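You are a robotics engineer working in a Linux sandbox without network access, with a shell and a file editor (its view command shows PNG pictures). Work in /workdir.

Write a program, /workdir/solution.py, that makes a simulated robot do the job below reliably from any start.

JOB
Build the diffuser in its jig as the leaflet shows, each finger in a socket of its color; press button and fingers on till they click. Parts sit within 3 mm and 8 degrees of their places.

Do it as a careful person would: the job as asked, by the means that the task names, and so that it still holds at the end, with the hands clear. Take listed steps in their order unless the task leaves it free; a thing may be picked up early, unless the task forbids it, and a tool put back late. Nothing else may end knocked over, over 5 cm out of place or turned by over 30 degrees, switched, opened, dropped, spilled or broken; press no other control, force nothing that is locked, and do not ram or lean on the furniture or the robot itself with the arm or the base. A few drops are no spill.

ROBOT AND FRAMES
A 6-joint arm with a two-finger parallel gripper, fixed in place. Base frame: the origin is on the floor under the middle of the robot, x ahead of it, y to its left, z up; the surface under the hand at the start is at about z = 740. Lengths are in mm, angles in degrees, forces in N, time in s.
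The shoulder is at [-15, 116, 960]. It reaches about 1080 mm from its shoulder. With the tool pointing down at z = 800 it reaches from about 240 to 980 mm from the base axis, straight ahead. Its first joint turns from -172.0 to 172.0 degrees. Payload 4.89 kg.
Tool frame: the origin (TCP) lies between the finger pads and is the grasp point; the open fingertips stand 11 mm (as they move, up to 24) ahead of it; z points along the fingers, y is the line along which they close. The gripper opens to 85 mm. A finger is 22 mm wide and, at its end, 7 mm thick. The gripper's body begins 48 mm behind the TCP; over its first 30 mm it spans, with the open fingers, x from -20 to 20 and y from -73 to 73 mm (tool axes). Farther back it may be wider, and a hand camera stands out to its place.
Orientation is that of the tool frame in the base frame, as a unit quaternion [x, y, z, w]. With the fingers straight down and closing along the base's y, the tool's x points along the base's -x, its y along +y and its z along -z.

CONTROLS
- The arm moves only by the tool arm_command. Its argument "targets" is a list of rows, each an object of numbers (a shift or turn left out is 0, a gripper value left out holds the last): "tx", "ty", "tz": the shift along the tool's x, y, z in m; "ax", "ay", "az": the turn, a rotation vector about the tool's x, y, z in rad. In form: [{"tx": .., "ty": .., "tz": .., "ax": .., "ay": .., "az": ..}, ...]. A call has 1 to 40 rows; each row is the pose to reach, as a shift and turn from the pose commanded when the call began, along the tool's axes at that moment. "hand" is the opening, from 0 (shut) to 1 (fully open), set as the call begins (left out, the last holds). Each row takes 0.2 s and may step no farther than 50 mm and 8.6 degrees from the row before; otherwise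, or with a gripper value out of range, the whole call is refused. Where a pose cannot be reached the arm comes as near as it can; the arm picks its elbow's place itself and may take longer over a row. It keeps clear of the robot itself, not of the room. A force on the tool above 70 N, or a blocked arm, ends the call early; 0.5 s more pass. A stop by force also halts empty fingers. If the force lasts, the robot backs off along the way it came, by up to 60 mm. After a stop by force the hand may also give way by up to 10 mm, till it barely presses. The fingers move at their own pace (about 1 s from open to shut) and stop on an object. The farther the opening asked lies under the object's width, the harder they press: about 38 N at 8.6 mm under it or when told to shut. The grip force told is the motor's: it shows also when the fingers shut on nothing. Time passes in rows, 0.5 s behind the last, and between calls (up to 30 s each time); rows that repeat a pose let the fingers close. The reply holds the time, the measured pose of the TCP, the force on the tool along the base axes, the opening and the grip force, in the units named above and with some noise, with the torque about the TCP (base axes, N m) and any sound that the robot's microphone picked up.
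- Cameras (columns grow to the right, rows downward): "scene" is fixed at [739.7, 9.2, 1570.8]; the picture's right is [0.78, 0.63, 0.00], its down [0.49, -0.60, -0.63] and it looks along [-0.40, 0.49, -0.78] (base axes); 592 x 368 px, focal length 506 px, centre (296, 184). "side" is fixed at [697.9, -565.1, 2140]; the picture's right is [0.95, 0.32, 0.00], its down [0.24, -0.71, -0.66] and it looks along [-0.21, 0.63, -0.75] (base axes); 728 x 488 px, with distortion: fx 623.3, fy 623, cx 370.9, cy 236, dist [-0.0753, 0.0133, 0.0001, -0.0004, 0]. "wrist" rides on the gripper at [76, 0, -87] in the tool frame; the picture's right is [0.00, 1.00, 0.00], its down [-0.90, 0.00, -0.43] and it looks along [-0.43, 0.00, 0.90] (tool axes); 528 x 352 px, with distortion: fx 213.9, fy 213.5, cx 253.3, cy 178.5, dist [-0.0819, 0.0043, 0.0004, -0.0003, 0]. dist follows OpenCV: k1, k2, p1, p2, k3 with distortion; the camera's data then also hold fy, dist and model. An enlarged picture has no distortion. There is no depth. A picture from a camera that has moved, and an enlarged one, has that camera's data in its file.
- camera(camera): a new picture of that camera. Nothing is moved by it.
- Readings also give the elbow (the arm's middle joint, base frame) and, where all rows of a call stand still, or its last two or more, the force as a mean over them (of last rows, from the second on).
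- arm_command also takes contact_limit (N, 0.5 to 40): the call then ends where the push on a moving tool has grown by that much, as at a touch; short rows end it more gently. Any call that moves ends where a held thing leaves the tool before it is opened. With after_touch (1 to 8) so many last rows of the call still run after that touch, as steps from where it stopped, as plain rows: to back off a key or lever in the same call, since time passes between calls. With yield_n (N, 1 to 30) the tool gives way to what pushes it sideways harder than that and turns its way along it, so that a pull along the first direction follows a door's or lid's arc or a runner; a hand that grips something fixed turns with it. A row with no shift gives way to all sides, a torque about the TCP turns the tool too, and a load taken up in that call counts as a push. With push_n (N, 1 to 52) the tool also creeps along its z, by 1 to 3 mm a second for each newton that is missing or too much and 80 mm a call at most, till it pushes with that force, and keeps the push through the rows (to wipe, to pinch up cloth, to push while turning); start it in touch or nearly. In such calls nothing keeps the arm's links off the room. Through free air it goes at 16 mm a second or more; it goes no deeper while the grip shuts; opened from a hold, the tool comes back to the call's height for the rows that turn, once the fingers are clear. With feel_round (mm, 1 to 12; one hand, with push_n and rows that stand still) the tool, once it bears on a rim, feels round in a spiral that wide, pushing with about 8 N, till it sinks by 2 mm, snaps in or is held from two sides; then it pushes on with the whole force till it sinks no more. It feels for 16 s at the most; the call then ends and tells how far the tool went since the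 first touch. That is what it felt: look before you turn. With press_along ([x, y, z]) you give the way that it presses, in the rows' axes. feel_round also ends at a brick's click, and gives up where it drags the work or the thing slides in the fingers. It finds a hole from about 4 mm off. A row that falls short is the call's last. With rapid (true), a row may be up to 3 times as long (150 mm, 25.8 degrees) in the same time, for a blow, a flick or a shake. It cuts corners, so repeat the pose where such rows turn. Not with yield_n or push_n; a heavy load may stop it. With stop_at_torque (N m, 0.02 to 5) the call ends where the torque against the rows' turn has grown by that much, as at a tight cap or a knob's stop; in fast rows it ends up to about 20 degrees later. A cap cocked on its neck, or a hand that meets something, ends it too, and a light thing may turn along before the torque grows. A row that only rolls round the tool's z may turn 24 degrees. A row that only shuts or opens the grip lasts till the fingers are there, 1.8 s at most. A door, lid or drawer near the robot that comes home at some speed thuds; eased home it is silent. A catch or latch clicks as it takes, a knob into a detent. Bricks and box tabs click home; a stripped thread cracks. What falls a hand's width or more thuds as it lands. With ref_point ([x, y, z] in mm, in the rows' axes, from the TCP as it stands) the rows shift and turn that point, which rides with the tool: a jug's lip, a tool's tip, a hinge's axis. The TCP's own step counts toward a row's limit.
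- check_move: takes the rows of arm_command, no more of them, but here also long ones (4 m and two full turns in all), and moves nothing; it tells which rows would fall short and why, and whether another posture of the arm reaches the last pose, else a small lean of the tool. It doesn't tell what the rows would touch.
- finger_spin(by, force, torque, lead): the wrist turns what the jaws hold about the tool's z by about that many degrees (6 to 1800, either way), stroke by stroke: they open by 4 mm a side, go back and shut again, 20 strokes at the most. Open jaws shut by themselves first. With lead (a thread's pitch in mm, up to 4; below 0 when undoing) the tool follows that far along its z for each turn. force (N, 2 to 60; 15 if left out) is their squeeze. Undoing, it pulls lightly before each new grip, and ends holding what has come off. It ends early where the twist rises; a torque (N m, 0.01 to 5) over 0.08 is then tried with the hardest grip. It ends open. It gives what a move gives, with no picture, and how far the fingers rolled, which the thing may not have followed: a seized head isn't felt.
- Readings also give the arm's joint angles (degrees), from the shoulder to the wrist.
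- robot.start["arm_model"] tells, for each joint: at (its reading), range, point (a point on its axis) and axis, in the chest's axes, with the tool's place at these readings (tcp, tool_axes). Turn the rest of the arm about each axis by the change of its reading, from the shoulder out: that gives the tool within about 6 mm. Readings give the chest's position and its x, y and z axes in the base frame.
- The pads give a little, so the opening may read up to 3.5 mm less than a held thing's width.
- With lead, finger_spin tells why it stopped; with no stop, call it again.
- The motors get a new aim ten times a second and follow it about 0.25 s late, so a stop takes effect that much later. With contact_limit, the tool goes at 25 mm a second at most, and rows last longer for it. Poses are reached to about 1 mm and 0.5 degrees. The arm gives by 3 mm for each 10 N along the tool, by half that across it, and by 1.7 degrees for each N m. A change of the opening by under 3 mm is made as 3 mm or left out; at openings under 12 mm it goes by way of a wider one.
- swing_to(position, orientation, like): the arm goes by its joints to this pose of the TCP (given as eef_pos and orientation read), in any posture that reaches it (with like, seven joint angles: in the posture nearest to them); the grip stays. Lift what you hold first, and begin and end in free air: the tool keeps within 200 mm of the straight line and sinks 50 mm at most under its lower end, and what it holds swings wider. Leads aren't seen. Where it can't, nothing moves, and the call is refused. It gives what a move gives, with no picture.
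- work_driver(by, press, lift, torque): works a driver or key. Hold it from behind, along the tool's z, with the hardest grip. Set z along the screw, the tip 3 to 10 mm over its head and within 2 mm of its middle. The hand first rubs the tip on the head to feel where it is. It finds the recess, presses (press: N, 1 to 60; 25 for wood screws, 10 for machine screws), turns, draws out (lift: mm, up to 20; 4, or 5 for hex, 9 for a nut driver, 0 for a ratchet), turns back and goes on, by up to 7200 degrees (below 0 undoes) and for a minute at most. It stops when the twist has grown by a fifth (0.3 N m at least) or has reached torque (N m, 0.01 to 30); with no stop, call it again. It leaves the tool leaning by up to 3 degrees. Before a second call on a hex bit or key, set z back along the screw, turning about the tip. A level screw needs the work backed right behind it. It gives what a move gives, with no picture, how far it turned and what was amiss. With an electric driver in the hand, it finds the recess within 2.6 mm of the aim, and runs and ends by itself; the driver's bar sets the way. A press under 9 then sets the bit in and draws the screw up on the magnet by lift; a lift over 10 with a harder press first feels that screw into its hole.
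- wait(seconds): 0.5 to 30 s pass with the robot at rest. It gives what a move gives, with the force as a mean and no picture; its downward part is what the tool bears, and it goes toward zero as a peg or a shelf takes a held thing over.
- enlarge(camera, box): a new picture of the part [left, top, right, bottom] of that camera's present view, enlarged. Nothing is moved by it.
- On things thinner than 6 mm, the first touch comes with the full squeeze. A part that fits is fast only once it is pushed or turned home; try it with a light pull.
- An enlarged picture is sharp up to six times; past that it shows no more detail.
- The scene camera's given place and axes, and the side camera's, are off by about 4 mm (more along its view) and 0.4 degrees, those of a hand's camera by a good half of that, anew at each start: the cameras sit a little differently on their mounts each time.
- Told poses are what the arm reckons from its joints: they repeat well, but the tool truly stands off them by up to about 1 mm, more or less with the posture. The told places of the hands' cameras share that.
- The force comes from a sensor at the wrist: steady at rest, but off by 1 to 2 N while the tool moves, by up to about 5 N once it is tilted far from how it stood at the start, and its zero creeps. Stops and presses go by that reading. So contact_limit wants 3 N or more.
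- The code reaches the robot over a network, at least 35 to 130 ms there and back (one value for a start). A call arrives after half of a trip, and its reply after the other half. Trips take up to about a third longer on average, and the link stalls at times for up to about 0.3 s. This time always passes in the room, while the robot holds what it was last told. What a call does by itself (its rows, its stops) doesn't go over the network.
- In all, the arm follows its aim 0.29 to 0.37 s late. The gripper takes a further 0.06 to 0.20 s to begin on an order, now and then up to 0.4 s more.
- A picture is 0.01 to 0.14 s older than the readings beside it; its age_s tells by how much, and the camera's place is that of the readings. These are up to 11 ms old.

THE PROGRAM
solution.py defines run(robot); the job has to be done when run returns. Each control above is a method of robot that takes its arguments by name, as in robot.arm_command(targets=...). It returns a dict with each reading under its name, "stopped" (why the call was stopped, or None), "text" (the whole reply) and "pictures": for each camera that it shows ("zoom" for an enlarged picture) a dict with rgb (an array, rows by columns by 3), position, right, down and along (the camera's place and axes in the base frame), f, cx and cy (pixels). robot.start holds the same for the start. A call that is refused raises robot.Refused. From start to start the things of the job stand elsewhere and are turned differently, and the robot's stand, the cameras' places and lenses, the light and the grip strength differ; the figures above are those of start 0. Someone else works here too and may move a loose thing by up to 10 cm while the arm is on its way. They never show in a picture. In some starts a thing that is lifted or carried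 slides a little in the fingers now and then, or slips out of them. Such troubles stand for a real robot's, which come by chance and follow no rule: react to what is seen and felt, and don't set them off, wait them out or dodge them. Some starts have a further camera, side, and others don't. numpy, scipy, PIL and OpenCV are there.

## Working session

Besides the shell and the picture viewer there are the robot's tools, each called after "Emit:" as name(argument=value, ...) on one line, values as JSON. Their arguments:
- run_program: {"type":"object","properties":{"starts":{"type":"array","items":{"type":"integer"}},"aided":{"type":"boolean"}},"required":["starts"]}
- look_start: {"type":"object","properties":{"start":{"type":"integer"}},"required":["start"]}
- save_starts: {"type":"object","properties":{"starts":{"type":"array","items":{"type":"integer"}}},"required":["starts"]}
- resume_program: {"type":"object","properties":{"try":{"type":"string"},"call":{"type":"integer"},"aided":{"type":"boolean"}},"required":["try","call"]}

Start 0 reads:
time: 0.0
eef_pos: [309.4, 319.1, 1128.3]
orientation: [0.0, 1.0, 0.0, 0.0]
contact_force: [0.0, 0.0, 0.0]
moment: [0.0, 0.0, 0.0]
gripper_width: 85.2
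finger_force: 0.1
joint angles: [32.7, -15.0, 0.0, 105.0, 90.0, 90.0, 32.7]
elbow: [-36.0, -53.0, 1370.9]
chest position: [-0.0, 0.0, 960.0]
chest axes: [[1.0, 0.0, 0.0], [0.0, 1.0, 0.0], [0.0, 0.0, 1.0]]
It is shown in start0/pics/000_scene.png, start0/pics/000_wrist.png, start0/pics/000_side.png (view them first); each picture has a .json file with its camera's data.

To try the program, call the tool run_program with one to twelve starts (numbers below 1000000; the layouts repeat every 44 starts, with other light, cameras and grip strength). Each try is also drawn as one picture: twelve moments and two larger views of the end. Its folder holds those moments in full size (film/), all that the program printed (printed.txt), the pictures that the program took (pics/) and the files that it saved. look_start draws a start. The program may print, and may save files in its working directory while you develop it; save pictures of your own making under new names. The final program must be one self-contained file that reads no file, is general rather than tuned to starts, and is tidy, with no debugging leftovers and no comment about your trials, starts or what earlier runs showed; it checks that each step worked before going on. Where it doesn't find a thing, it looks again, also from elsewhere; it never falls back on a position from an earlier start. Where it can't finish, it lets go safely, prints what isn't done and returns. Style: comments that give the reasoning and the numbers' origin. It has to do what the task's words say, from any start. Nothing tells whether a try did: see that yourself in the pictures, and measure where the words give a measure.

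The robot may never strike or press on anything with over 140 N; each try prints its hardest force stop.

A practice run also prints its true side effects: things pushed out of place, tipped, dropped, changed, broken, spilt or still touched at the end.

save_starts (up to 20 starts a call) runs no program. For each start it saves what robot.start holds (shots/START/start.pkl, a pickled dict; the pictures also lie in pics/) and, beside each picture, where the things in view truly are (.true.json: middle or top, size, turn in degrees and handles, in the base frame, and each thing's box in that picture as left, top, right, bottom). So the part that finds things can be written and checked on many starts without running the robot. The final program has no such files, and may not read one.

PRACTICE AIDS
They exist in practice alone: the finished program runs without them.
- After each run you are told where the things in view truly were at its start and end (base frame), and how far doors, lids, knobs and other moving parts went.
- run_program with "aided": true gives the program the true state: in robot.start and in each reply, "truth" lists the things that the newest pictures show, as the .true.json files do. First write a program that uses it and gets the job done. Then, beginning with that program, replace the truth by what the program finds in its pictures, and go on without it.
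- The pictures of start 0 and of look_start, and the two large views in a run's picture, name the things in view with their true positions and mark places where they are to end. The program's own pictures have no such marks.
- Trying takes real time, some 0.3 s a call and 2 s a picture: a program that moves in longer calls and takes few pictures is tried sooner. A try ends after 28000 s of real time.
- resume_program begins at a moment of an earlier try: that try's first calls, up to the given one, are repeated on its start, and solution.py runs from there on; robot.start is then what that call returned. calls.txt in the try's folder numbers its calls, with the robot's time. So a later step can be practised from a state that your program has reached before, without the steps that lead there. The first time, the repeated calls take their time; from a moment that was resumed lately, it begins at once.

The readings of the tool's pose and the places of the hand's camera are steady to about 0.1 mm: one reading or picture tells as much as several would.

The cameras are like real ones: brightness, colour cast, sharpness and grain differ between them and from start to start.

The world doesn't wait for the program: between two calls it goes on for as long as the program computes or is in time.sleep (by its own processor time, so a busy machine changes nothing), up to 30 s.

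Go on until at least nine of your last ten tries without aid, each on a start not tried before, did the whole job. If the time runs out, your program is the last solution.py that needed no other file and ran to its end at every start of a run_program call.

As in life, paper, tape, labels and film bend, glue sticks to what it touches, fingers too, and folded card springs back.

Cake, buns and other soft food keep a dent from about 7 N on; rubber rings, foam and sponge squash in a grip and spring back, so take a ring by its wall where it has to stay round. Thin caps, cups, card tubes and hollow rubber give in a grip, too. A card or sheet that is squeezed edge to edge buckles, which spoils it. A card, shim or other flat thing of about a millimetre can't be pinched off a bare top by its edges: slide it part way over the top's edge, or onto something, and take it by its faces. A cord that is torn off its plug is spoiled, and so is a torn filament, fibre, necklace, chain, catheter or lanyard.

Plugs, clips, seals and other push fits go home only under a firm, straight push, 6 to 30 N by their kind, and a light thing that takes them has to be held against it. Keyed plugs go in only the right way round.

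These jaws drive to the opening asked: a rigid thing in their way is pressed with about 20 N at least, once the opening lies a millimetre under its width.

```bash
cd /workdir; ls -laR . | head -50; cat start0/pics/*.json; nproc; free -g; python3 --version
```

```text
.:
total 16
drwxr-xr-x  4 agent agent 4096 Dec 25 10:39 .
drwxr-xr-x 22 root  root  4096 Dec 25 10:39 ..
drwxr-xr-x  2 agent agent 4096 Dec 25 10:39 pics
drwxr-xr-x  3 agent agent 4096 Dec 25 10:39 start0

./pics:
total 8
drwxr-xr-x 2 agent agent 4096 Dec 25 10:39 .
drwxr-xr-x 4 agent agent 4096 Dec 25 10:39 ..

./start0:
total 12
drwxr-xr-x 3 agent agent 4096 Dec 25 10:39 .
drwxr-xr-x 4 agent agent 4096 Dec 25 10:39 ..
drwxr-xr-x 2 agent agent 4096 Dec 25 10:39 pics

./start0/pics:
total 1256
drwxr-xr-x 2 agent agent   4096 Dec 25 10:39 .
drwxr-xr-x 3 agent agent   4096 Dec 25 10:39 ..
-rw-r--r-- 1 agent agent    190 Jan  1  1970 000_scene.json
-rw-r--r-- 1 agent agent 377386 Jan  1  1970 000_scene.png
-rw-r--r-- 1 agent agent    275 Jan  1  1970 000_side.json
-rw-r--r-- 1 agent agent 577292 Jan  1  1970 000_side.png
-rw-r--r-- 1 agent agent    274 Jan  1  1970 000_wrist.json
-rw-r--r-- 1 agent agent 305189 Jan  1  1970 000_wrist.png
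{"position": [739.7, 9.2, 1570.8], "right": [0.7766, 0.63, 0.0], "down": [0.4895, -0.6033, -0.6296], "along": [-0.3967, 0.489, -0.7769], "f": 505.5, "cx": 296.0, "cy": 184.0, "age_s": 0.042}{"position": [697.9, -565.1, 2140.0], "right": [0.9484, 0.3172, 0.0], "down": [0.2376, -0.7105, -0.6624], "along": [-0.2101, 0.6282, -0.7492], "f": 623.3, "cx": 370.9, "cy": 236.0, "fy": 623.0, "dist": [-0.0753, 0.0133, 0.0001, -0.0004, 0], "model": "radial", "age_s": 0.037}{"position": [234.5, 320.2, 1215.3], "right": [0.0004, 1.0, -0.0005], "down": [0.9021, -0.0001, 0.4315], "along": [0.4315, -0.0006, -0.9021], "f": 213.9, "cx": 253.3, "cy": 178.5, "fy": 213.5, "dist": [-0.0819, 0.0043, 0.0004, -0.0003, 0], "model": "radial", "age_s": 0.033}2
               total        used        free      shared  buff/cache   available
Mem:               3           0           3           0           0           3
Swap:              0           0           0
Python 3.13.15
```

View /workdir/start0/pics/000_scene.png

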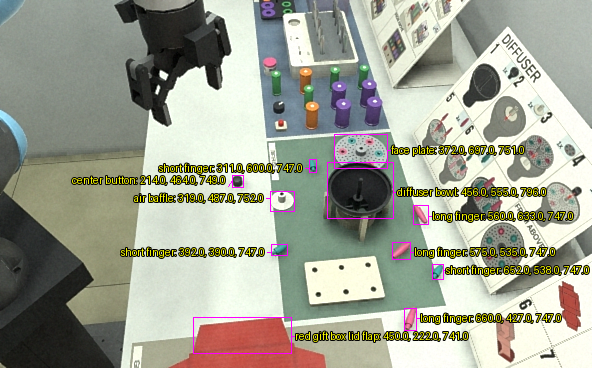

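View /workdir/start0/pics/000_wrist.png

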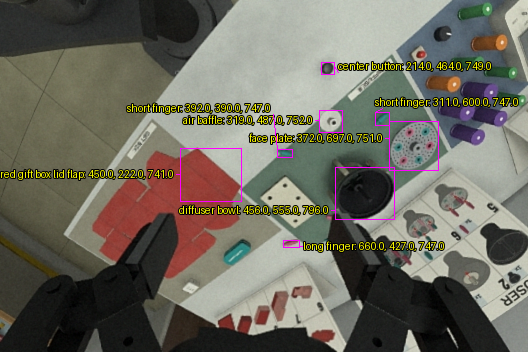

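View /workdir/start0/pics/000_side.png

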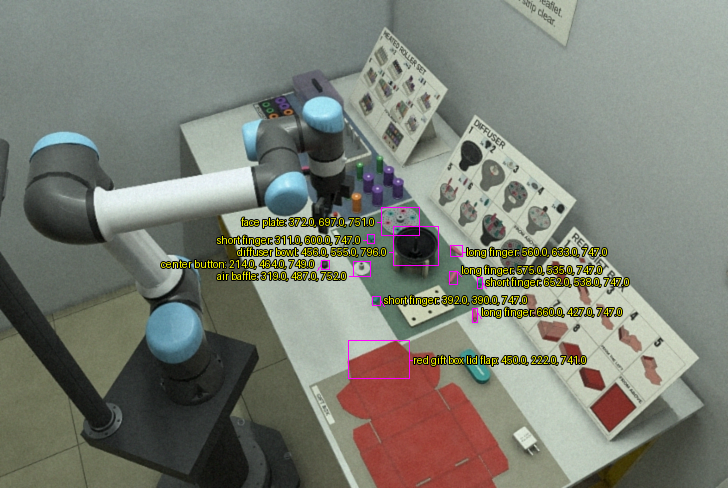

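Emit:
save_starts(starts=[0,1,2,3,4,5,6,7,8,9,10,11,12,13,14,15,16,17,18,19])

```text
shots/0: start.pkl, pics/000_scene.true.json, pics/000_wrist.true.json, pics/000_side.true.json
shots/1: start.pkl, pics/000_scene.true.json, pics/000_wrist.true.json, pics/000_side.true.json
shots/2: start.pkl, pics/000_scene.true.json, pics/000_wrist.true.json, pics/000_side.true.json
shots/3: start.pkl, pics/000_scene.true.json, pics/000_wrist.true.json, pics/000_side.true.json
shots/4: start.pkl, pics/000_scene.true.json, pics/000_wrist.true.json, pics/000_side.true.json
shots/5: start.pkl, pics/000_scene.true.json, pics/000_wrist.true.json, pics/000_side.true.json
shots/6: start.pkl, pics/000_scene.true.json, pics/000_wrist.true.json, pics/000_side.true.json
shots/7: start.pkl, pics/000_scene.true.json, pics/000_wrist.true.json, pics/000_side.true.json
shots/8: start.pkl, pics/000_scene.true.json, pics/000_wrist.true.json, pics/000_side.true.json
shots/9: start.pkl, pics/000_scene.true.json, pics/000_wrist.true.json, pics/000_side.true.json
shots/10: start.pkl, pics/000_scene.true.json, pics/000_wrist.true.json, pics/000_side.true.json
shots/11: start.pkl, pics/000_scene.true.json, pics/000_wrist.true.json, pics/000_side.true.json
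shots/12: start.pkl, pics/000_scene.true.json, pics/000_wrist.true.json, pics/000_side.true.json
shots/13: start.pkl, pics/000_scene.true.json, pics/000_wrist.true.json, pics/000_side.true.json
shots/14: start.pkl, pics/000_scene.true.json, pics/000_wrist.true.json, pics/000_side.true.json
shots/15: start.pkl, pics/000_scene.true.json, pics/000_wrist.true.json, pics/000_side.true.json
shots/16: start.pkl, pics/000_scene.true.json, pics/000_wrist.true.json, pics/000_side.true.json
shots/17: start.pkl, pics/000_scene.true.json, pics/000_wrist.true.json, pics/000_side.true.json
shots/18: start.pkl, pics/000_scene.true.json, pics/000_wrist.true.json, pics/000_side.true.json
shots/19: start.pkl, pics/000_scene.true.json, pics/000_wrist.true.json, pics/000_side.true.json
```

Emit:
look_start(start=1)

```text
time: 0.0
eef_pos: [250.6, 556.5, 1133.4]
orientation: [0.0, 1.0, 0.0, 0.0]
contact_force: [0.0, 0.0, 0.0]
moment: [0.0, 0.0, 0.0]
gripper_width: 85.2
finger_force: 0.1
joint angles: [57.9, 11.0, 0.0, 79.3, 90.3, 90.0, 57.9]
elbow: [97.1, 72.0, 1377.0]
chest position: [-0.1, 0.1, 960.1]
chest axes: [[1.0, 0.0, 0.0], [0.0, 1.0, 0.0], [0.0, 0.0, 1.0]]
pictures: runs/002_start1/pics/000_scene.png, runs/002_start1/pics/000_wrist.png, runs/002_start1/pics/000_side.png
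```

```bash
cd /workdir; for c in scene wrist side; do cat shots/0/pics/000_$c.true.json; echo; echo; done; python3 -c "
import pickle
s=pickle.load(open('shots/0/start.pkl','rb'))
for k,v in s.items():
    if k=='pictures':
        for c,p in v.items(): print(c,{a:(b if a!='rgb' else b.shape) for a,b in p.items()})
    else: print(k,v)
"
```

```text
{"time_s": 0.0, "things": [{"name": "air baffle", "centre": [319.0, 487.0, 752.0], "size": [48.0, 48.0, 25.0], "yaw": -5.0, "tilt": 0, "foot_top_z": [740.0, 765.0], "box": [270, 191, 294, 211]}, {"name": "face plate", "centre": [372.0, 697.0, 751.0], "size": [117.0, 115.0, 22.0], "yaw": -56.0, "tilt": 0, "foot_top_z": [740.0, 762.0], "box": [334, 134, 387, 168]}, {"name": "center button", "centre": [214.0, 464.0, 749.0], "size": [22.0, 22.0, 17.0], "yaw": 72.0, "tilt": 0, "foot_top_z": [740.0, 757.0], "box": [232, 175, 243, 187]}, {"name": "long finger", "centre": [660.0, 427.0, 747.0], "size": [14.0, 14.0, 44.0], "yaw": 38.0, "tilt": 95, "foot_top_z": [737.0, 757.0], "box": [404, 308, 416, 330]}, {"name": "long finger", "centre": [560.0, 633.0, 747.0], "size": [14.0, 14.0, 44.0], "yaw": 38.0, "tilt": 95, "foot_top_z": [737.0, 757.0], "box": [413, 205, 428, 224]}, {"name": "long finger", "centre": [575.0, 535.0, 747.0], "size": [14.0, 14.0, 44.0], "yaw": -103.0, "tilt": 95, "foot_top_z": [738.0, 756.0], "box": [392, 242, 410, 259]}, {"name": "short finger", "centre": [652.0, 538.0, 747.0], "size": [14.0, 14.0, 33.0], "yaw": 92.0, "tilt": 90, "foot_top_z": [740.0, 754.0], "box": [432, 264, 443, 279]}, {"name": "short finger", "centre": [311.0, 600.0, 747.0], "size": [14.0, 14.0, 33.0], "yaw": 137.0, "tilt": 90, "foot_top_z": [740.0, 754.0], "box": [309, 159, 316, 172]}, {"name": "short finger", "centre": [392.0, 390.0, 747.0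], "size": [14.0, 14.0, 33.0], "yaw": 75.0, "tilt": 90, "foot_top_z": [740.0, 754.0], "box": [271, 244, 287, 255]}, {"name": "red gift box lid flap", "centre": [450.0, 222.0, 741.0], "handles": [[438.0, 234.0, 741.0]], "moves": "turns", "axis": [0.71, 0.71, 0.0], "pivot": [467.0, 205.0, 741.0], "now": -0.0, "shut_open": [90.0, 0.0], "box": [193, 317, 291, 353]}, {"name": "diffuser bowl", "centre": [456.0, 555.0, 796.0], "size": [125.0, 125.0, 112.0], "yaw": -45.0, "tilt": 0, "foot_top_z": [740.0, 852.0], "box": [327, 162, 393, 218]}]}

{"time_s": 0.0, "things": [{"name": "air baffle", "centre": [319.0, 487.0, 752.0], "size": [48.0, 48.0, 25.0], "yaw": -5.0, "tilt": 0, "foot_top_z": [740.0, 765.0], "box": [319, 110, 342, 132]}, {"name": "face plate", "centre": [372.0, 697.0, 751.0], "size": [117.0, 115.0, 22.0], "yaw": -56.0, "tilt": 0, "foot_top_z": [740.0, 762.0], "box": [389, 121, 438, 170]}, {"name": "center button", "centre": [214.0, 464.0, 749.0], "size": [22.0, 22.0, 17.0], "yaw": 72.0, "tilt": 0, "foot_top_z": [740.0, 757.0], "box": [321, 62, 334, 74]}, {"name": "long finger", "centre": [660.0, 427.0, 747.0], "size": [14.0, 14.0, 44.0], "yaw": 38.0, "tilt": 95, "foot_top_z": [737.0, 757.0], "box": [283, 240, 299, 247]}, {"name": "long finger", "centre": [560.0, 633.0, 747.0], "size": [14.0, 14.0, 44.0], "yaw": 38.0, "tilt": 95, "foot_top_z": [737.0, 757.0]}, {"name": "long finger", "centre": [575.0, 535.0, 747.0], "size": [14.0, 14.0, 44.0], "yaw": -103.0, "tilt": 95, "foot_top_z": [738.0, 756.0]}, {"name": "short finger", "centre": [652.0, 538.0, 747.0], "size": [14.0, 14.0, 33.0], "yaw": 92.0, "tilt": 90, "foot_top_z": [740.0, 754.0]}, {"name": "short finger", "centre": [311.0, 600.0, 747.0], "size": [14.0, 14.0, 33.0], "yaw": 137.0, "tilt": 90, "foot_top_z": [740.0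, 754.0], "box": [375, 112, 389, 125]}, {"name": "short finger", "centre": [392.0, 390.0, 747.0], "size": [14.0, 14.0, 33.0], "yaw": 75.0, "tilt": 90, "foot_top_z": [740.0, 754.0], "box": [277, 149, 292, 157]}, {"name": "red gift box lid flap", "centre": [450.0, 222.0, 741.0], "handles": [[438.0, 234.0, 741.0]], "moves": "turns", "axis": [0.71, 0.71, 0.0], "pivot": [467.0, 205.0, 741.0], "now": -0.0, "shut_open": [90.0, 0.0], "box": [180, 148, 241, 201]}, {"name": "diffuser bowl", "centre": [456.0, 555.0, 796.0], "size": [125.0, 125.0, 112.0], "yaw": -45.0, "tilt": 0, "foot_top_z": [740.0, 852.0], "box": [335, 167, 394, 219]}]}

{"time_s": 0.0, "things": [{"name": "air baffle", "centre": [319.0, 487.0, 752.0], "size": [48.0, 48.0, 25.0], "yaw": -5.0, "tilt": 0, "foot_top_z": [740.0, 765.0], "box": [353, 261, 370, 276]}, {"name": "face plate", "centre": [372.0, 697.0, 751.0], "size": [117.0, 115.0, 22.0], "yaw": -56.0, "tilt": 0, "foot_top_z": [740.0, 762.0], "box": [381, 207, 419, 235]}, {"name": "center button", "centre": [214.0, 464.0, 749.0], "size": [22.0, 22.0, 17.0], "yaw": 72.0, "tilt": 0, "foot_top_z": [740.0, 757.0], "box": [321, 260, 329, 269]}, {"name": "long finger", "centre": [660.0, 427.0, 747.0], "size": [14.0, 14.0, 44.0], "yaw": 38.0, "tilt": 95, "foot_top_z": [737.0, 757.0], "box": [472, 308, 477, 322]}, {"name": "long finger", "centre": [560.0, 633.0, 747.0], "size": [14.0, 14.0, 44.0], "yaw": 38.0, "tilt": 95, "foot_top_z": [737.0, 757.0], "box": [450, 245, 462, 256]}, {"name": "long finger", "centre": [575.0, 535.0, 747.0], "size": [14.0, 14.0, 44.0], "yaw": -103.0, "tilt": 95, "foot_top_z": [738.0, 756.0], "box": [449, 271, 457, 284]}, {"name": "short finger", "centre": [652.0, 538.0, 747.0], "size": [14.0, 14.0, 33.0], "yaw": 92.0, "tilt": 90, "foot_top_z":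 [740.0, 754.0], "box": [477, 277, 482, 288]}, {"name": "short finger", "centre": [311.0, 600.0, 747.0], "size": [14.0, 14.0, 33.0], "yaw": 137.0, "tilt": 90, "foot_top_z": [740.0, 754.0], "box": [367, 234, 374, 243]}, {"name": "short finger", "centre": [392.0, 390.0, 747.0], "size": [14.0, 14.0, 33.0], "yaw": 75.0, "tilt": 90, "foot_top_z": [740.0, 754.0], "box": [372, 296, 380, 305]}, {"name": "red gift box lid flap", "centre": [450.0, 222.0, 741.0], "handles": [[438.0, 234.0, 741.0]], "moves": "turns", "axis": [0.71, 0.71, 0.0], "pivot": [467.0, 205.0, 741.0], "now": -0.0, "shut_open": [90.0, 0.0], "box": [348, 340, 409, 378]}, {"name": "diffuser bowl", "centre": [456.0, 555.0, 796.0], "size": [125.0, 125.0, 112.0], "yaw": -45.0, "tilt": 0, "foot_top_z": [740.0, 852.0], "box": [393, 226, 438, 265]}]}

stopped None
text time: 0.0
eef_pos: [309.4, 319.1, 1128.3]
orientation: [0.0, 1.0, 0.0, 0.0]
contact_force: [0.0, 0.0, 0.0]
moment: [0.0, 0.0, 0.0]
gripper_width: 85.2
finger_force: 0.1
joint angles: [32.7, -15.0, 0.0, 105.0, 90.0, 90.0, 32.7]
elbow: [-36.0, -53.0, 1370.9]
chest position: [-0.0, 0.0, 960.0]
chest axes: [[1.0, 0.0, 0.0], [0.0, 1.0, 0.0], [0.0, 0.0, 1.0]]
time 0.0
eef_pos [309.4, 319.1, 1128.3]
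orientation [0.0, 1.0, 0.0, 0.0]
contact_force [0.0, 0.0, 0.0]
moment [0.0, 0.0, 0.0]
gripper_width 85.2
finger_force 0.1
joint angles [32.7, -15.0, 0.0, 105.0, 90.0, 90.0, 32.7]
elbow [-36.0, -53.0, 1370.9]
chest position [-0.0, 0.0, 960.0]
chest axes [[1.0, 0.0, 0.0], [0.0, 1.0, 0.0], [0.0, 0.0, 1.0]]
scene {'position': array([ 739.7,    9.2, 1570.8]), 'right': array([0.7766, 0.63  , 0.    ]), 'down': array([ 0.4895, -0.6033, -0.6296]), 'along': array([-0.3967,  0.489 , -0.7769]), 'f': 505.5, 'cx': 296.0, 'cy': 184.0, 'age_s': 0.042, 'rgb': (368, 592, 3)}
wrist {'position': array([ 234.5,  320.2, 1215.3]), 'right': array([ 4.e-04,  1.e+00, -5.e-04]), 'down': array([ 9.021e-01, -1.000e-04,  4.315e-01]), 'along': array([ 4.315e-01, -6.000e-04, -9.021e-01]), 'f': 213.9, 'cx': 253.3, 'cy': 178.5, 'fy': 213.5, 'dist': array([-0.0819,  0.0043,  0.0004, -0.0003,  0.    ]), 'model': 'radial', 'age_s': 0.033, 'rgb': (352, 528, 3)}
side {'position': array([ 697.9, -565.1, 2140. ]), 'right': array([0.9484, 0.3172, 0.    ]), 'down': array([ 0.2376, -0.7105, -0.6624]), 'along': array([-0.2101,  0.6282, -0.7492]), 'f': 623.3, 'cx': 370.9, 'cy': 236.0, 'fy': 623.0, 'dist': array([-0.0753,  0.0133,  0.0001, -0.0004,  0.    ]), 'model': 'radial', 'age_s': 0.037, 'rgb': (488, 728, 3)}
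arm_model {'at': [32.71, -14.98, 0.0, 105.01, 90.03, 90.02, 32.71], 'range': [[-170.0, 170.0], [-95.0, 112.0], [0.0, 0.0], [2.0, 164.0], [-66.0, 273.0], [-170.0, 170.0], [-175.0, 175.0]], 'point': [[60.0, 0.0, 0.0], [-14.6, 116.1, 0.0], [-14.6, 116.1, 0.0], [-36.2, -53.5, 410.6], [293.6, 158.4, 410.4], [225.0, 265.2, 410.4], [309.2, 319.2, 310.4]], 'axis': [[0.0, 0.0, 1.0], [-0.5403, 0.8414, 0.0], [0.0, 0.0, 0.0], [-0.5403, 0.8414, 0.0], [0.5403, -0.8414, 0.0], [-0.8414, -0.5403, 0.0], [0.0003, -0.0003, -1.0]], 'slides': [False, False, False, False, False, False, False], 'tcp': [309.2, 319.2, 168.3], 'tool_axes': [[-1.0, 0.0001, -0.0003], [0.0001, 1.0, -0.0003], [0.0003, -0.0003, -1.0]]}
```

View /workdir/runs/002_start1/pics/000_scene.png

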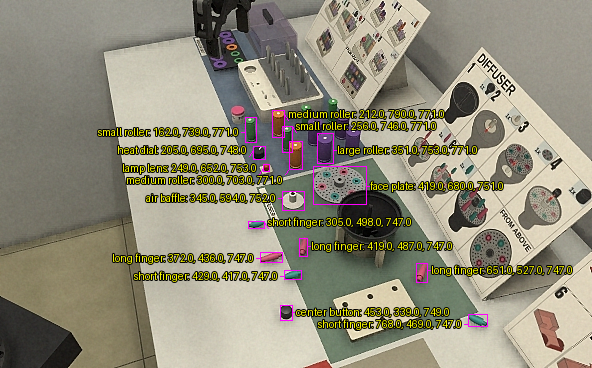

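```bash
cd /workdir; mkdir -p dev; cat > dev/mont.py <<'E'
import pickle,sys,numpy as np,cv2
cam=sys.argv[1]; ids=[int(a) for a in sys.argv[3:]]
ims=[]
for i in ids:
    s=pickle.load(open(f'shots/{i}/start.pkl','rb'))
    if cam not in s['pictures']: continue
    im=s['pictures'][cam]['rgb'][:,:,::-1].copy()
    cv2.putText(im,str(i),(5,25),0,0.8,(0,255,255),2)
    ims.append(im)
while len(ims)%3: ims.append(ims[0]*0)
cv2.imwrite(sys.argv[2],np.vstack([np.hstack(ims[i:i+3]) for i in range(0,len(ims),3)]))
E
python3 dev/mont.py scene dev/m1.png 0 1 2 3 4 5 6 7 8 9 10 11
python3 - <<'E'
import pickle,json,numpy as np
for i in range(20):
    s=pickle.load(open(f'/workdir/shots/{i}/start.pkl','rb'))
    t=json.load(open(f'/workdir/shots/{i}/pics/000_scene.true.json'))['things']
    b=[x for x in t if x['name']=='diffuser bowl']
    print(i,s['eef_pos'],s['orientation'],list(s['pictures']),s['pictures']['scene']['position'],s['pictures']['scene']['f'],s['pictures']['wrist']['f'],b and (b[0]['centre'],b[0]['yaw']), s['chest position'])
E
```

```text
0 [309.4, 319.1, 1128.3] [0.0, 1.0, 0.0, 0.0] ['scene', 'wrist', 'side'] [ 739.7    9.2 1570.8] 505.5 213.9 ([456.0, 555.0, 796.0], -45.0) [-0.0, 0.0, 960.0]
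1 [250.6, 556.5, 1133.4] [0.0, 1.0, 0.0, 0.0] ['scene', 'wrist', 'side'] [ 678.3  -82.7 1565.7] 505.5 213.9 [] [-0.1, 0.1, 960.1]
2 [355.9, 354.3, 1074.2] [-0.001, 1.0, -0.001, 0.002] ['scene', 'wrist', 'side'] [ 728.2   99.1 1521.2] 500.8 213.9 [] [0.0, -0.0, 960.0]
3 [291.0, 521.6, 1092.5] [-0.001, 1.0, 0.001, 0.001] ['scene', 'wrist', 'side'] [ 546.9 -242.8 1458.9] 505.5 213.9 ([456.0, 555.0, 796.0], -45.0) [-0.0, 0.0, 959.9]
4 [229.9, 449.7, 1114.9] [0.001, 1.0, 0.0, 0.0] ['scene', 'wrist', 'side'] [ 632.9   -7.1 1546.8] 505.5 213.9 [] [0.1, -0.1, 959.9]
5 [197.2, 601.1, 1067.1] [0.0, 1.0, 0.0, 0.0] ['scene', 'wrist', 'side'] [ 488.8   20.1 1629.7] 505.5 213.9 ([421.0, 661.0, 796.0], -45.0) [-0.1, 0.1, 960.0]
6 [306.6, 506.0, 1093.5] [0.0, 1.0, 0.0, 0.0] ['scene', 'wrist', 'side'] [ 436.   -91.6 1460.7] 505.5 213.9 ([385.0, 626.0, 796.0], -45.0) [-0.0, -0.0, 960.0]
7 [237.0, 541.9, 1085.5] [0.0, 1.0, 0.0, 0.0] ['scene', 'wrist', 'side'] [ 458.4 -246.2 1381. ] 505.5 213.9 ([491.0, 590.0, 796.0], -45.0) [-0.0, 0.1, 960.2]
8 [633.9, 118.0, 1113.7] [-0.001, 1.0, 0.0, -0.001] ['scene', 'wrist', 'side'] [-221.3  460.  1602.6] 505.5 213.9 [] [-0.0, -0.1, 960.1]
9 [541.9, 142.7, 1055.7] [0.0, 1.0, 0.002, 0.0] ['scene', 'wrist', 'side'] [-216.8  716.1 1616.8] 501.5 213.9 [] [-0.1, -0.0, 960.1]
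10 [497.5, 237.0, 1130.8] [0.0, 1.0, 0.0, 0.001] ['scene', 'wrist', 'side'] [-125.   784.1 1587.8] 447.4 213.9 [] [-0.1, -0.0, 960.0]
11 [94.8, 615.5, 1025.1] [0.0, 1.0, 0.0, 0.0] ['scene', 'wrist', 'side'] [ 538.  -318.1 1701.2] 505.5 213.9 ([421.0, 732.0, 796.0], -45.0) [0.1, 0.0, 960.1]
12 [329.5, 501.0, 1101.6] [0.0, 1.0, 0.0, 0.001] ['scene', 'wrist', 'side'] [-257.   578.1 1525.2] 505.5 213.9 ([491.0, 661.0, 796.0], -45.0) [0.0, -0.0, 959.9]
13 [582.8, 32.5, 1123.7] [0.0, 1.0, 0.0, 0.0] ['scene', 'wrist', 'side'] [ -36.8  418.1 1632.6] 472.4 213.9 [] [0.1, 0.1, 960.2]
14 [203.7, 424.3, 1087.2] [0.0, 1.0, 0.0, 0.0] ['scene', 'wrist', 'side'] [ 474.3  -91.1 1929.6] 505.5 213.9 [] [0.2, -0.2, 959.9]
15 [111.2, 427.4, 1078.9] [0.0, 1.0, 0.0, 0.0] ['scene', 'wrist', 'side'] [-275.2  712.5 1476.1] 505.5 213.9 ([385.0, 626.0, 796.0], -45.0) [0.1, -0.1, 960.0]
16 [614.4, 54.2, 1049.5] [0.0, 1.0, 0.0, 0.0] ['scene', 'wrist', 'side'] [-214.3  803.8 1972.1] 505.5 213.9 [] [-0.1, -0.0, 960.0]
17 [498.7, 261.3, 1024.9] [0.001, 1.0, 0.0, 0.0] ['scene', 'wrist', 'side'] [ -86.4  653.1 1648.3] 468.3 213.9 [] [0.0, 0.2, 960.0]
18 [486.4, 354.3, 1089.9] [0.0, 1.0, 0.0, 0.0] ['scene', 'wrist', 'side'] [-224.   672.2 1520.9] 505.5 213.9 ([456.0, 555.0, 796.0], -45.0) [0.0, 0.1, 960.0]
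19 [-60.4, 540.8, 1046.7] [0.0, 1.0, 0.001, 0.0] ['scene', 'wrist', 'side'] [-207.1  831.  1527.4] 505.5 213.9 [] [0.1, 0.1, 960.1]
```

View /workdir/dev/m1.png

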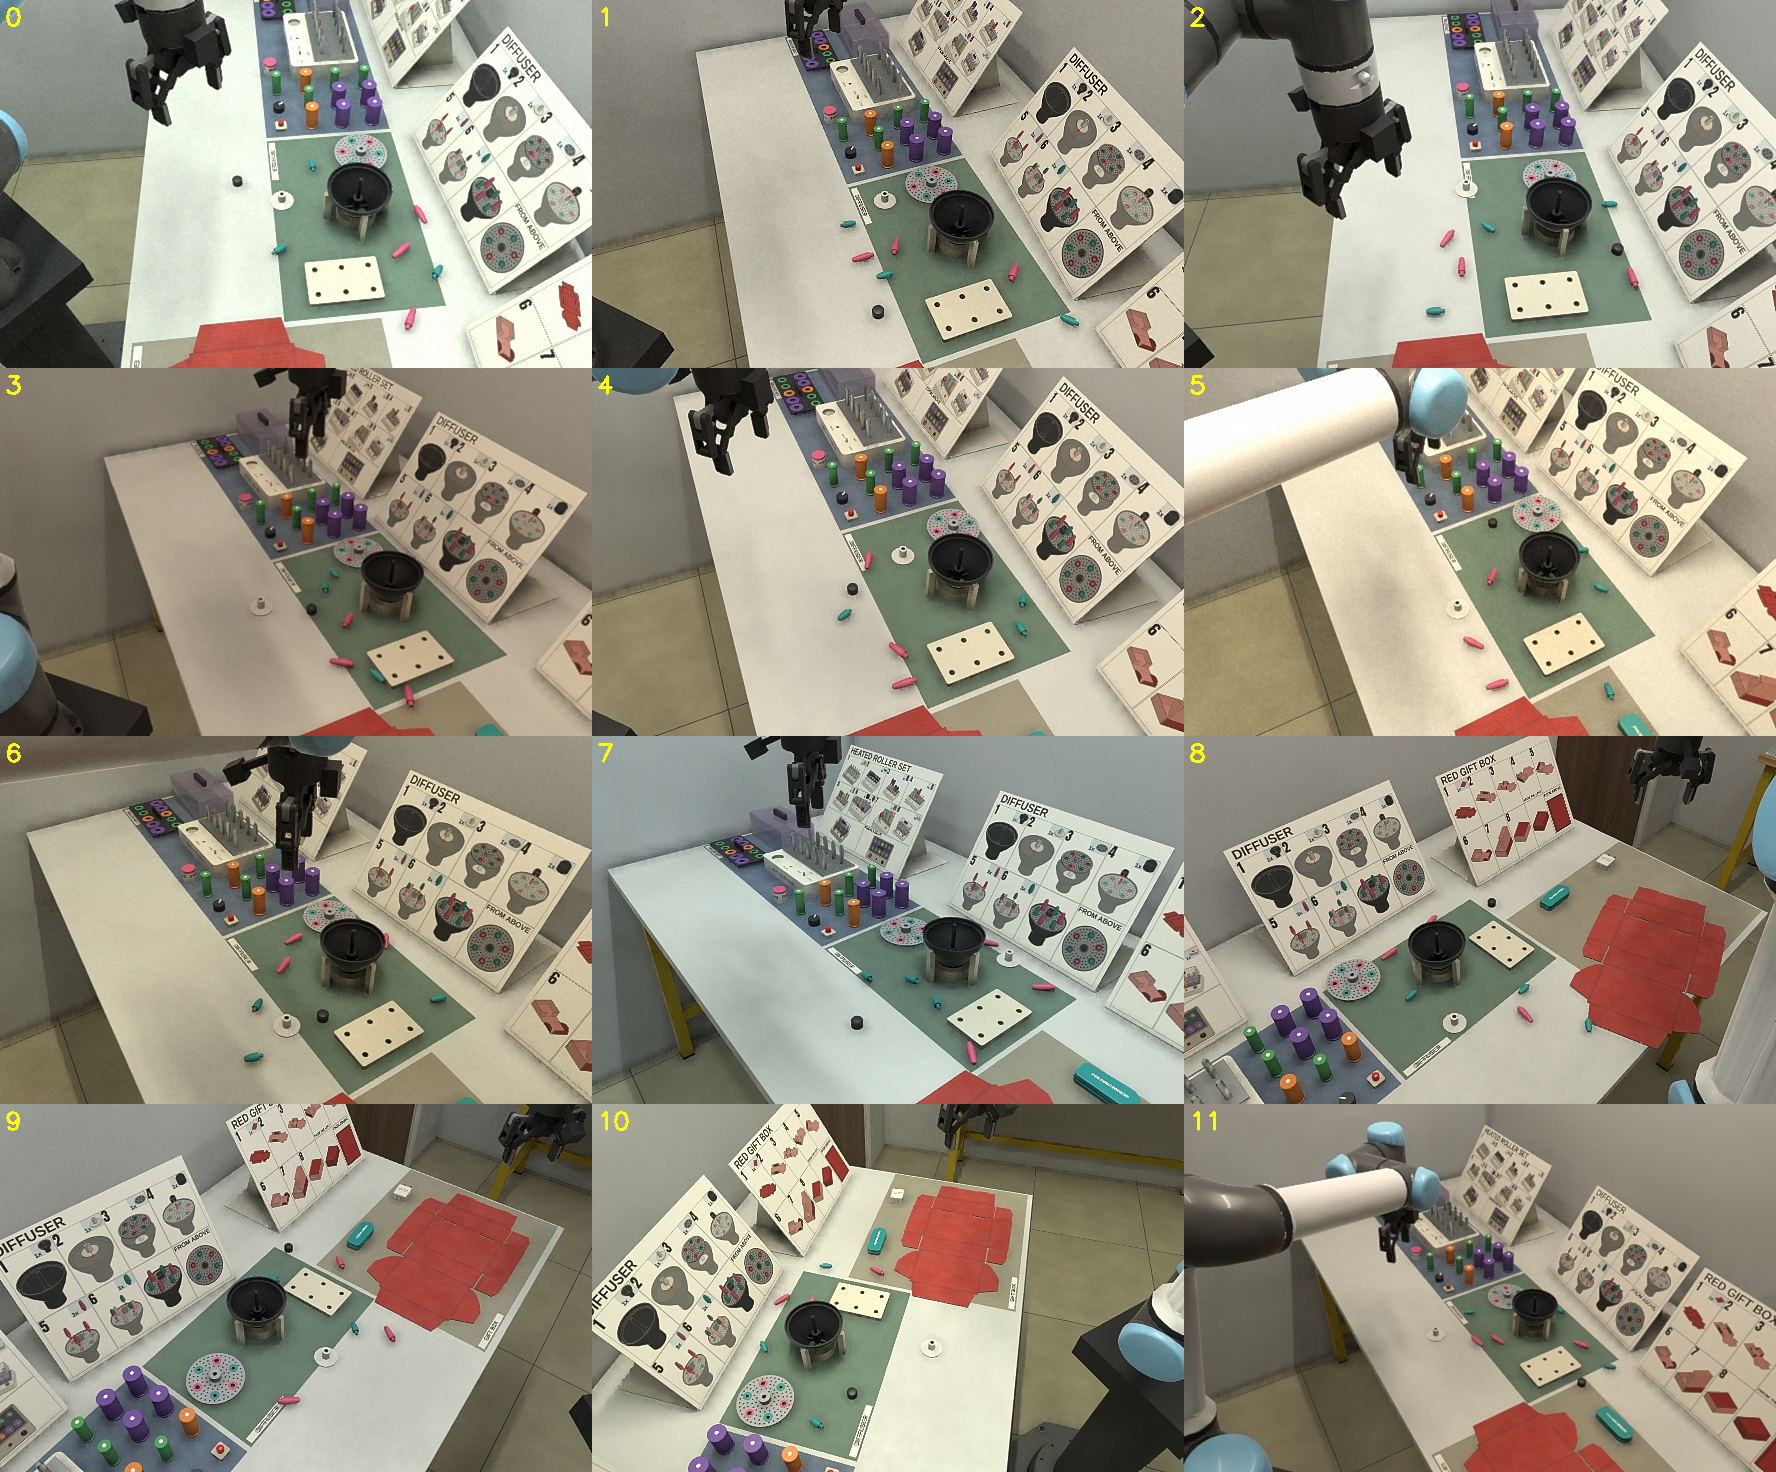

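```bash
cd /workdir; cat > dev/base.py <<'E'
import numpy as np, cv2, pickle
from scipy.spatial.transform import Rotation as Rot, Slerp
def save(name,pic):
    cv2.imwrite(name+'.png',pic['rgb'][:,:,::-1])
    pickle.dump(pic,open(name+'.pkl','wb'))
def down(yaw):
    # tool x along direction yaw (deg), z down
    c,s=np.cos(np.radians(yaw)),np.sin(np.radians(yaw))
    return np.array([[c,s,0],[s,-c,0],[0,0,-1.]]).T
class Arm:
    def __init__(s,robot):
        s.r=robot; s.last=robot.start
        s.p=np.array(robot.start['eef_pos'],float); s.R=Rot.from_quat(robot.start['orientation']).as_matrix()
    def rows(s,poses):
        out=[]
        for p,R in poses:
            t=s.R.T@(p-s.p)/1000; a=Rot.from_matrix(s.R.T@R).as_rotvec()
            out.append(dict(tx=t[0],ty=t[1],tz=t[2],ax=a[0],ay=a[1],az=a[2]))
        return [{k:float(v) for k,v in r.items()} for r in out]
    def path(s,p,R,step=45,ang=8):
        p=np.array(p,float)
        rv=Rot.from_matrix(s.R.T@R).as_rotvec()
        n=max(1,int(np.ceil(max(np.linalg.norm(p-s.p)/step,np.degrees(np.linalg.norm(rv))/ang))))
        return [(s.p+(p-s.p)*k/n,s.R@Rot.from_rotvec(rv*k/n).as_matrix()) for k in range(1,n+1)]
    def move(s,p,R=None,step=45,ang=8,hold=0,**kw):
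        if R is None: R=s.R
        poses=s.path(p,R,step,ang); poses+= [poses[-1]]*hold
        while poses:
            part,poses=poses[:40],poses[40:]
            s.last=s.r.arm_command(targets=s.rows(part),**kw)
            s.p,s.R=part[-1]
            if s.last['stopped']:
                print('STOP',s.last['text'])
                s.p=np.array(s.last['eef_pos'],float); s.R=Rot.from_quat(s.last['orientation']).as_matrix()
                break
        return s.last
def thing(robot,name,k=0):
    return [t for t in robot.start['truth'] if t['name']==name][k]
E
cat > dev/e1.py <<'E'
def run(robot):
    print(robot.start.get('truth'))
    A=Arm(robot)
    for n,b in dict(l=[385,50,570,250],l1=[385,50,480,150],l2=[465,65,570,170],l3=[385,125,480,225],l4=[455,145,555,250],bowl=[280,160,420,260]).items():
        r=robot.enlarge(camera='scene',box=b); save(n,r['pictures']['zoom']); print(r['pictures']['zoom']['rgb'].shape, {k:v for k,v in r['pictures']['zoom'].items() if k!='rgb'})
    print(r['text'])
    B=np.array([491,590,0.])
    r=A.move(B+[-30,-30,1000],down(225),hold=2); print(r['text'],list(r['pictures']))
    r=robot.camera(camera='wrist'); save('w1',r['pictures']['wrist'])
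    r=robot.enlarge(camera='wrist',box=[180,0,360,120]); save('w1z',r['pictures']['zoom'])
    r=robot.enlarge(camera='wrist',box=[0,0,528,352]); save('w1y',r['pictures']['zoom']);print(r['pictures']['zoom']['rgb'].shape, {k:v for k,v in r['pictures']['zoom'].items() if k!='rgb'})
    # face the leaflet
    R=down(225)@Rot.from_rotvec([0,np.radians(-25),0]).as_matrix()
    r=A.move(B+[0,0,1020],R,hold=2); print(r['text'])
    r=robot.camera(camera='wrist'); save('w2',r['pictures']['wrist'])
    r=robot.enlarge(camera='wrist',box=[100,50,400,250]); save('w2z',r['pictures']['zoom'])
E
cat dev/base.py dev/e1.py > solution.py
```

```text
(no output)
```

Emit:
run_program(starts=[7], aided=true)

```text
start 7: the program ran to its end; ended at 5 s after 13 calls; force stops 0; side effects: none; picture: runs/003_start7/film.png
truly, at the start (base frame, mm): air baffle middle [611.0, 635.0, 752.0], turned -55.0 degrees; face plate middle [388.0, 715.0, 751.0], turned -132.0 degrees; center button middle [327.0, 406.0, 749.0], turned -164.0 degrees; long finger middle [528.0, 358.0, 747.0], turned -13.0 degrees; long finger middle [573.0, 689.0, 747.0], turned 59.0 degrees; long finger middle [670.0, 547.0, 747.0], turned -180.0 degrees; short finger middle [324.0, 539.0, 747.0], turned 135.0 degrees; short finger middle [466.0, 478.0, 747.0], turned 105.0 degrees; short finger middle [415.0, 540.0, 747.0], turned 151.0 degrees; lamp lens middle [214.0, 687.0, 753.0], turned -45.0 degrees; medium roller middle [265.0, 738.0, 771.0], turned -45.0 degrees; diffuser bowl middle [491.0, 590.0, 796.0], turned -45.0 degrees; heat dial middle [170.0, 731.0, 748.0], turned -5.0 degrees; small roller middle [221.0, 782.0, 771.0], turned -45.0 degrees; small roller middle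 [126.0, 775.0, 771.0], turned -45.0 degrees; large roller middle [316.0, 789.0, 771.0], turned -45.0 degrees
truly, at the end (base frame, mm): air baffle middle [611.0, 635.0, 752.0], turned -55.0 degrees; face plate middle [388.0, 715.0, 751.0], turned -132.0 degrees; center button middle [327.0, 406.0, 749.0], turned -164.0 degrees; long finger middle [528.0, 358.0, 747.0], turned -13.0 degrees; long finger middle [573.0, 689.0, 747.0], turned 59.0 degrees; long finger middle [670.0, 547.0, 747.0], turned -180.0 degrees; short finger middle [324.0, 539.0, 747.0], turned 135.0 degrees; short finger middle [466.0, 478.0, 747.0], turned 105.0 degrees; short finger middle [415.0, 540.0, 747.0], turned 151.0 degrees; diffuser bowl middle [491.0, 590.0, 796.0], turned -45.0 degrees; diffuser leaflet middle [692.0, 766.0, 873.0], turned -47.0 degrees; large roller middle [316.0, 789.0, 771.0], turned -45.0 degrees; medium roller middle [265.0, 738.0, 771.0], turned -45.0 degrees; large roller middle [367.0, 840.0, 771.0], turned -45.0 degrees; lamp lens middle [214.0, 687.0, 753.0], turned -45.0 degrees; large roller middle [272.0, 833.0, 771.0], turned -45.0 degrees
truly, parts that move: red gift box lid flap turns from 90 (shut) to 0 (open) degrees: -0 at the start, -0 to -0 on the way, -0 at the end
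, 'f': 930.2, 'cx': 47.4, 'cy': 246.6, 'age_s': 0.089}
(368, 592, 3) {'position': array([ 458.4, -246.2, 1381. ]), 'right': array([0.9931, 0.1174, 0.    ]), 'down': array([ 0.0619, -0.524 , -0.8495]), 'along': array([-0.0997,  0.8436, -0.5276]), 'f': 1860.4, 'cx': -206.3, 'cy': 493.1, 'age_s': 0.056}
(368, 592, 3) {'position': array([ 458.4, -246.2, 1381. ]), 'right': array([0.9931, 0.1174, 0.    ]), 'down': array([ 0.0619, -0.524 , -0.8495]), 'along': array([-0.0997,  0.8436, -0.5276]), 'f': 1771.8, 'cx': -445.4, 'cy': 417.1, 'age_s': 0.07}
(368, 592, 3) {'position': array([ 458.4, -246.2, 1381. ]), 'right': array([0.9931, 0.1174, 0.    ]), 'down': array([ 0.0619, -0.524 , -0.8495]), 'along': array([-0.0997,  0.8436, -0.5276]), 'f': 1860.4, 'cx': -206.3, 'cy': 217.1, 'age_s': 0.073}
(368, 592, 3) {'position': array([ 458.4, -246.2, 1381. ]), 'right': array([0.9931, 0.1174, 0.    ]), 'down': array([ 0.0619, -0.524 , -0.8495]), 'along': array([-0.0997,  0.8436, -0.5276]), 'f': 1771.8, 'cx': -436.5, 'cy': 136.7, 'age_s': 0.087}
(368, 592, 3) {'position': array([ 458.4, -246.2, 1381. ]), 'right': array([0.9931, 0.1174, 0.    ]), 'down': array([ 0.0619, -0.524 , -0.8495]), 'along': array([-0.0997,  0.8436, -0.5276]), 'f': 1860.4, 'cx': 97.3, 'cy': 88.3, 'age_s': 0.091}
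3.68 times; it has an f, cx and cy of its own
time: 2.8
eef_pos: [460.8, 560.1, 1000.0]
orientation: [-0.384, 0.924, 0.002, -0.001]
contact_force: [0.2, -0.3, -0.2]
mean force: [0.76, 0.15, -0.11]
moment: [0.03, 0.04, 0.0]
gripper_width: 85.2
finger_force: 0.1
joint angles: [43.1, 27.4, 0.0, 76.7, 104.0, 89.7, -2.0]
elbow: [198.1, 138.0, 1337.1]
joints allow a turn about the tool's z of: [170.0, -170.0]
chest position: [-0.0, 0.1, 960.2]
chest axes: [[1.0, 0.0, 0.0], [0.0, 1.0, 0.0], [0.0, 0.0, 1.0]] []
(354, 528, 3) {'position': array([ 408.6,  504.3, 1087.4]), 'right': array([-0.7078,  0.7064,  0.0042]), 'down': array([0.6385, 0.6374, 0.4313]), 'along': array([ 0.302 ,  0.308 , -0.9022]), 'f': 153.3, 'cx': 248.4, 'cy': 181.4, 'age_s': 0.035}
time: 5.0
eef_pos: [490.7, 589.7, 1020.3]
orientation: [-0.374, 0.902, 0.083, 0.201]
contact_force: [1.0, 0.4, -0.6]
mean force: [1.06, 0.49, -0.37]
moment: [-0.02, 0.09, 0.03]
gripper_width: 85.2
finger_force: 0.0
joint angles: [43.0, 22.7, 0.0, 90.6, 138.4, 89.1, -1.9]
elbow: [175.0, 117.0, 1352.0]
joints allow a turn about the tool's z of: [170.0, -170.0]
chest position: [-0.0, 0.1, 960.2]
chest axes: [[1.0, 0.0, 0.0], [0.0, 1.0, 0.0], [0.0, 0.0, 1.0]]
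```

```bash
cd /workdir; ls -R runs/003_start7; cat runs/003_start7/calls.txt; cd runs/003_start7; python3 -c "
import cv2,numpy as np,glob
f=lambda n:cv2.imread(glob.glob('**/'+n+'.png',recursive=True)[0])
cv2.imwrite('/workdir/dev/m.png',np.vstack([np.hstack([f('l'),f('bowl')]),np.hstack([f('l1'),f('l2')]),np.hstack([f('l3'),f('l4')])]))
cv2.imwrite('/workdir/dev/m2.png',np.vstack([np.hstack([f('w1')[:352],f('w1z')[:352]]),np.hstack([f('w2')[:352],f('w2z')[:352]])]))
"
```

```text
runs/003_start7:
bowl.pkl
bowl.png
calls.txt
film
film.png
l.pkl
l.png
l1.pkl
l1.png
l2.pkl
l2.png
l3.pkl
l3.png
l4.pkl
l4.png
pics
printed.txt
solution.py
w1.pkl
w1.png
w1y.pkl
w1y.png
w1z.pkl
w1z.png
w2.pkl
w2.png
w2z.pkl
w2z.png

runs/003_start7/film:
00_0s.png
01_0s.png
02_0s.png
03_5s.png
04_5s.png
05_5s.png
06_5s.png
07_5s.png
08_5s.png
09_5s.png
10_5s.png
11_5s.png

runs/003_start7/pics:
000_scene.json
000_scene.png
000_side.json
000_side.png
000_wrist.json
000_wrist.png
001_zoom.json
001_zoom.png
002_zoom.json
002_zoom.png
003_zoom.json
003_zoom.png
004_zoom.json
004_zoom.png
005_zoom.json
005_zoom.png
006_zoom.json
006_zoom.png
008_wrist.json
008_wrist.png
009_zoom.json
009_zoom.png
010_zoom.json
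010_zoom.png
012_wrist.json
012_wrist.png
014_zoom.json
014_zoom.png
1 0.1 s enlarge
2 0.2 s enlarge
3 0.2 s enlarge
4 0.3 s enlarge
5 0.4 s enlarge
6 0.5 s enlarge
7 2.8 s arm_command
8 2.9 s camera
9 3.0 s enlarge
10 3.0 s enlarge
11 5.0 s arm_command
12 5.3 s camera
13 5.3 s enlarge
```

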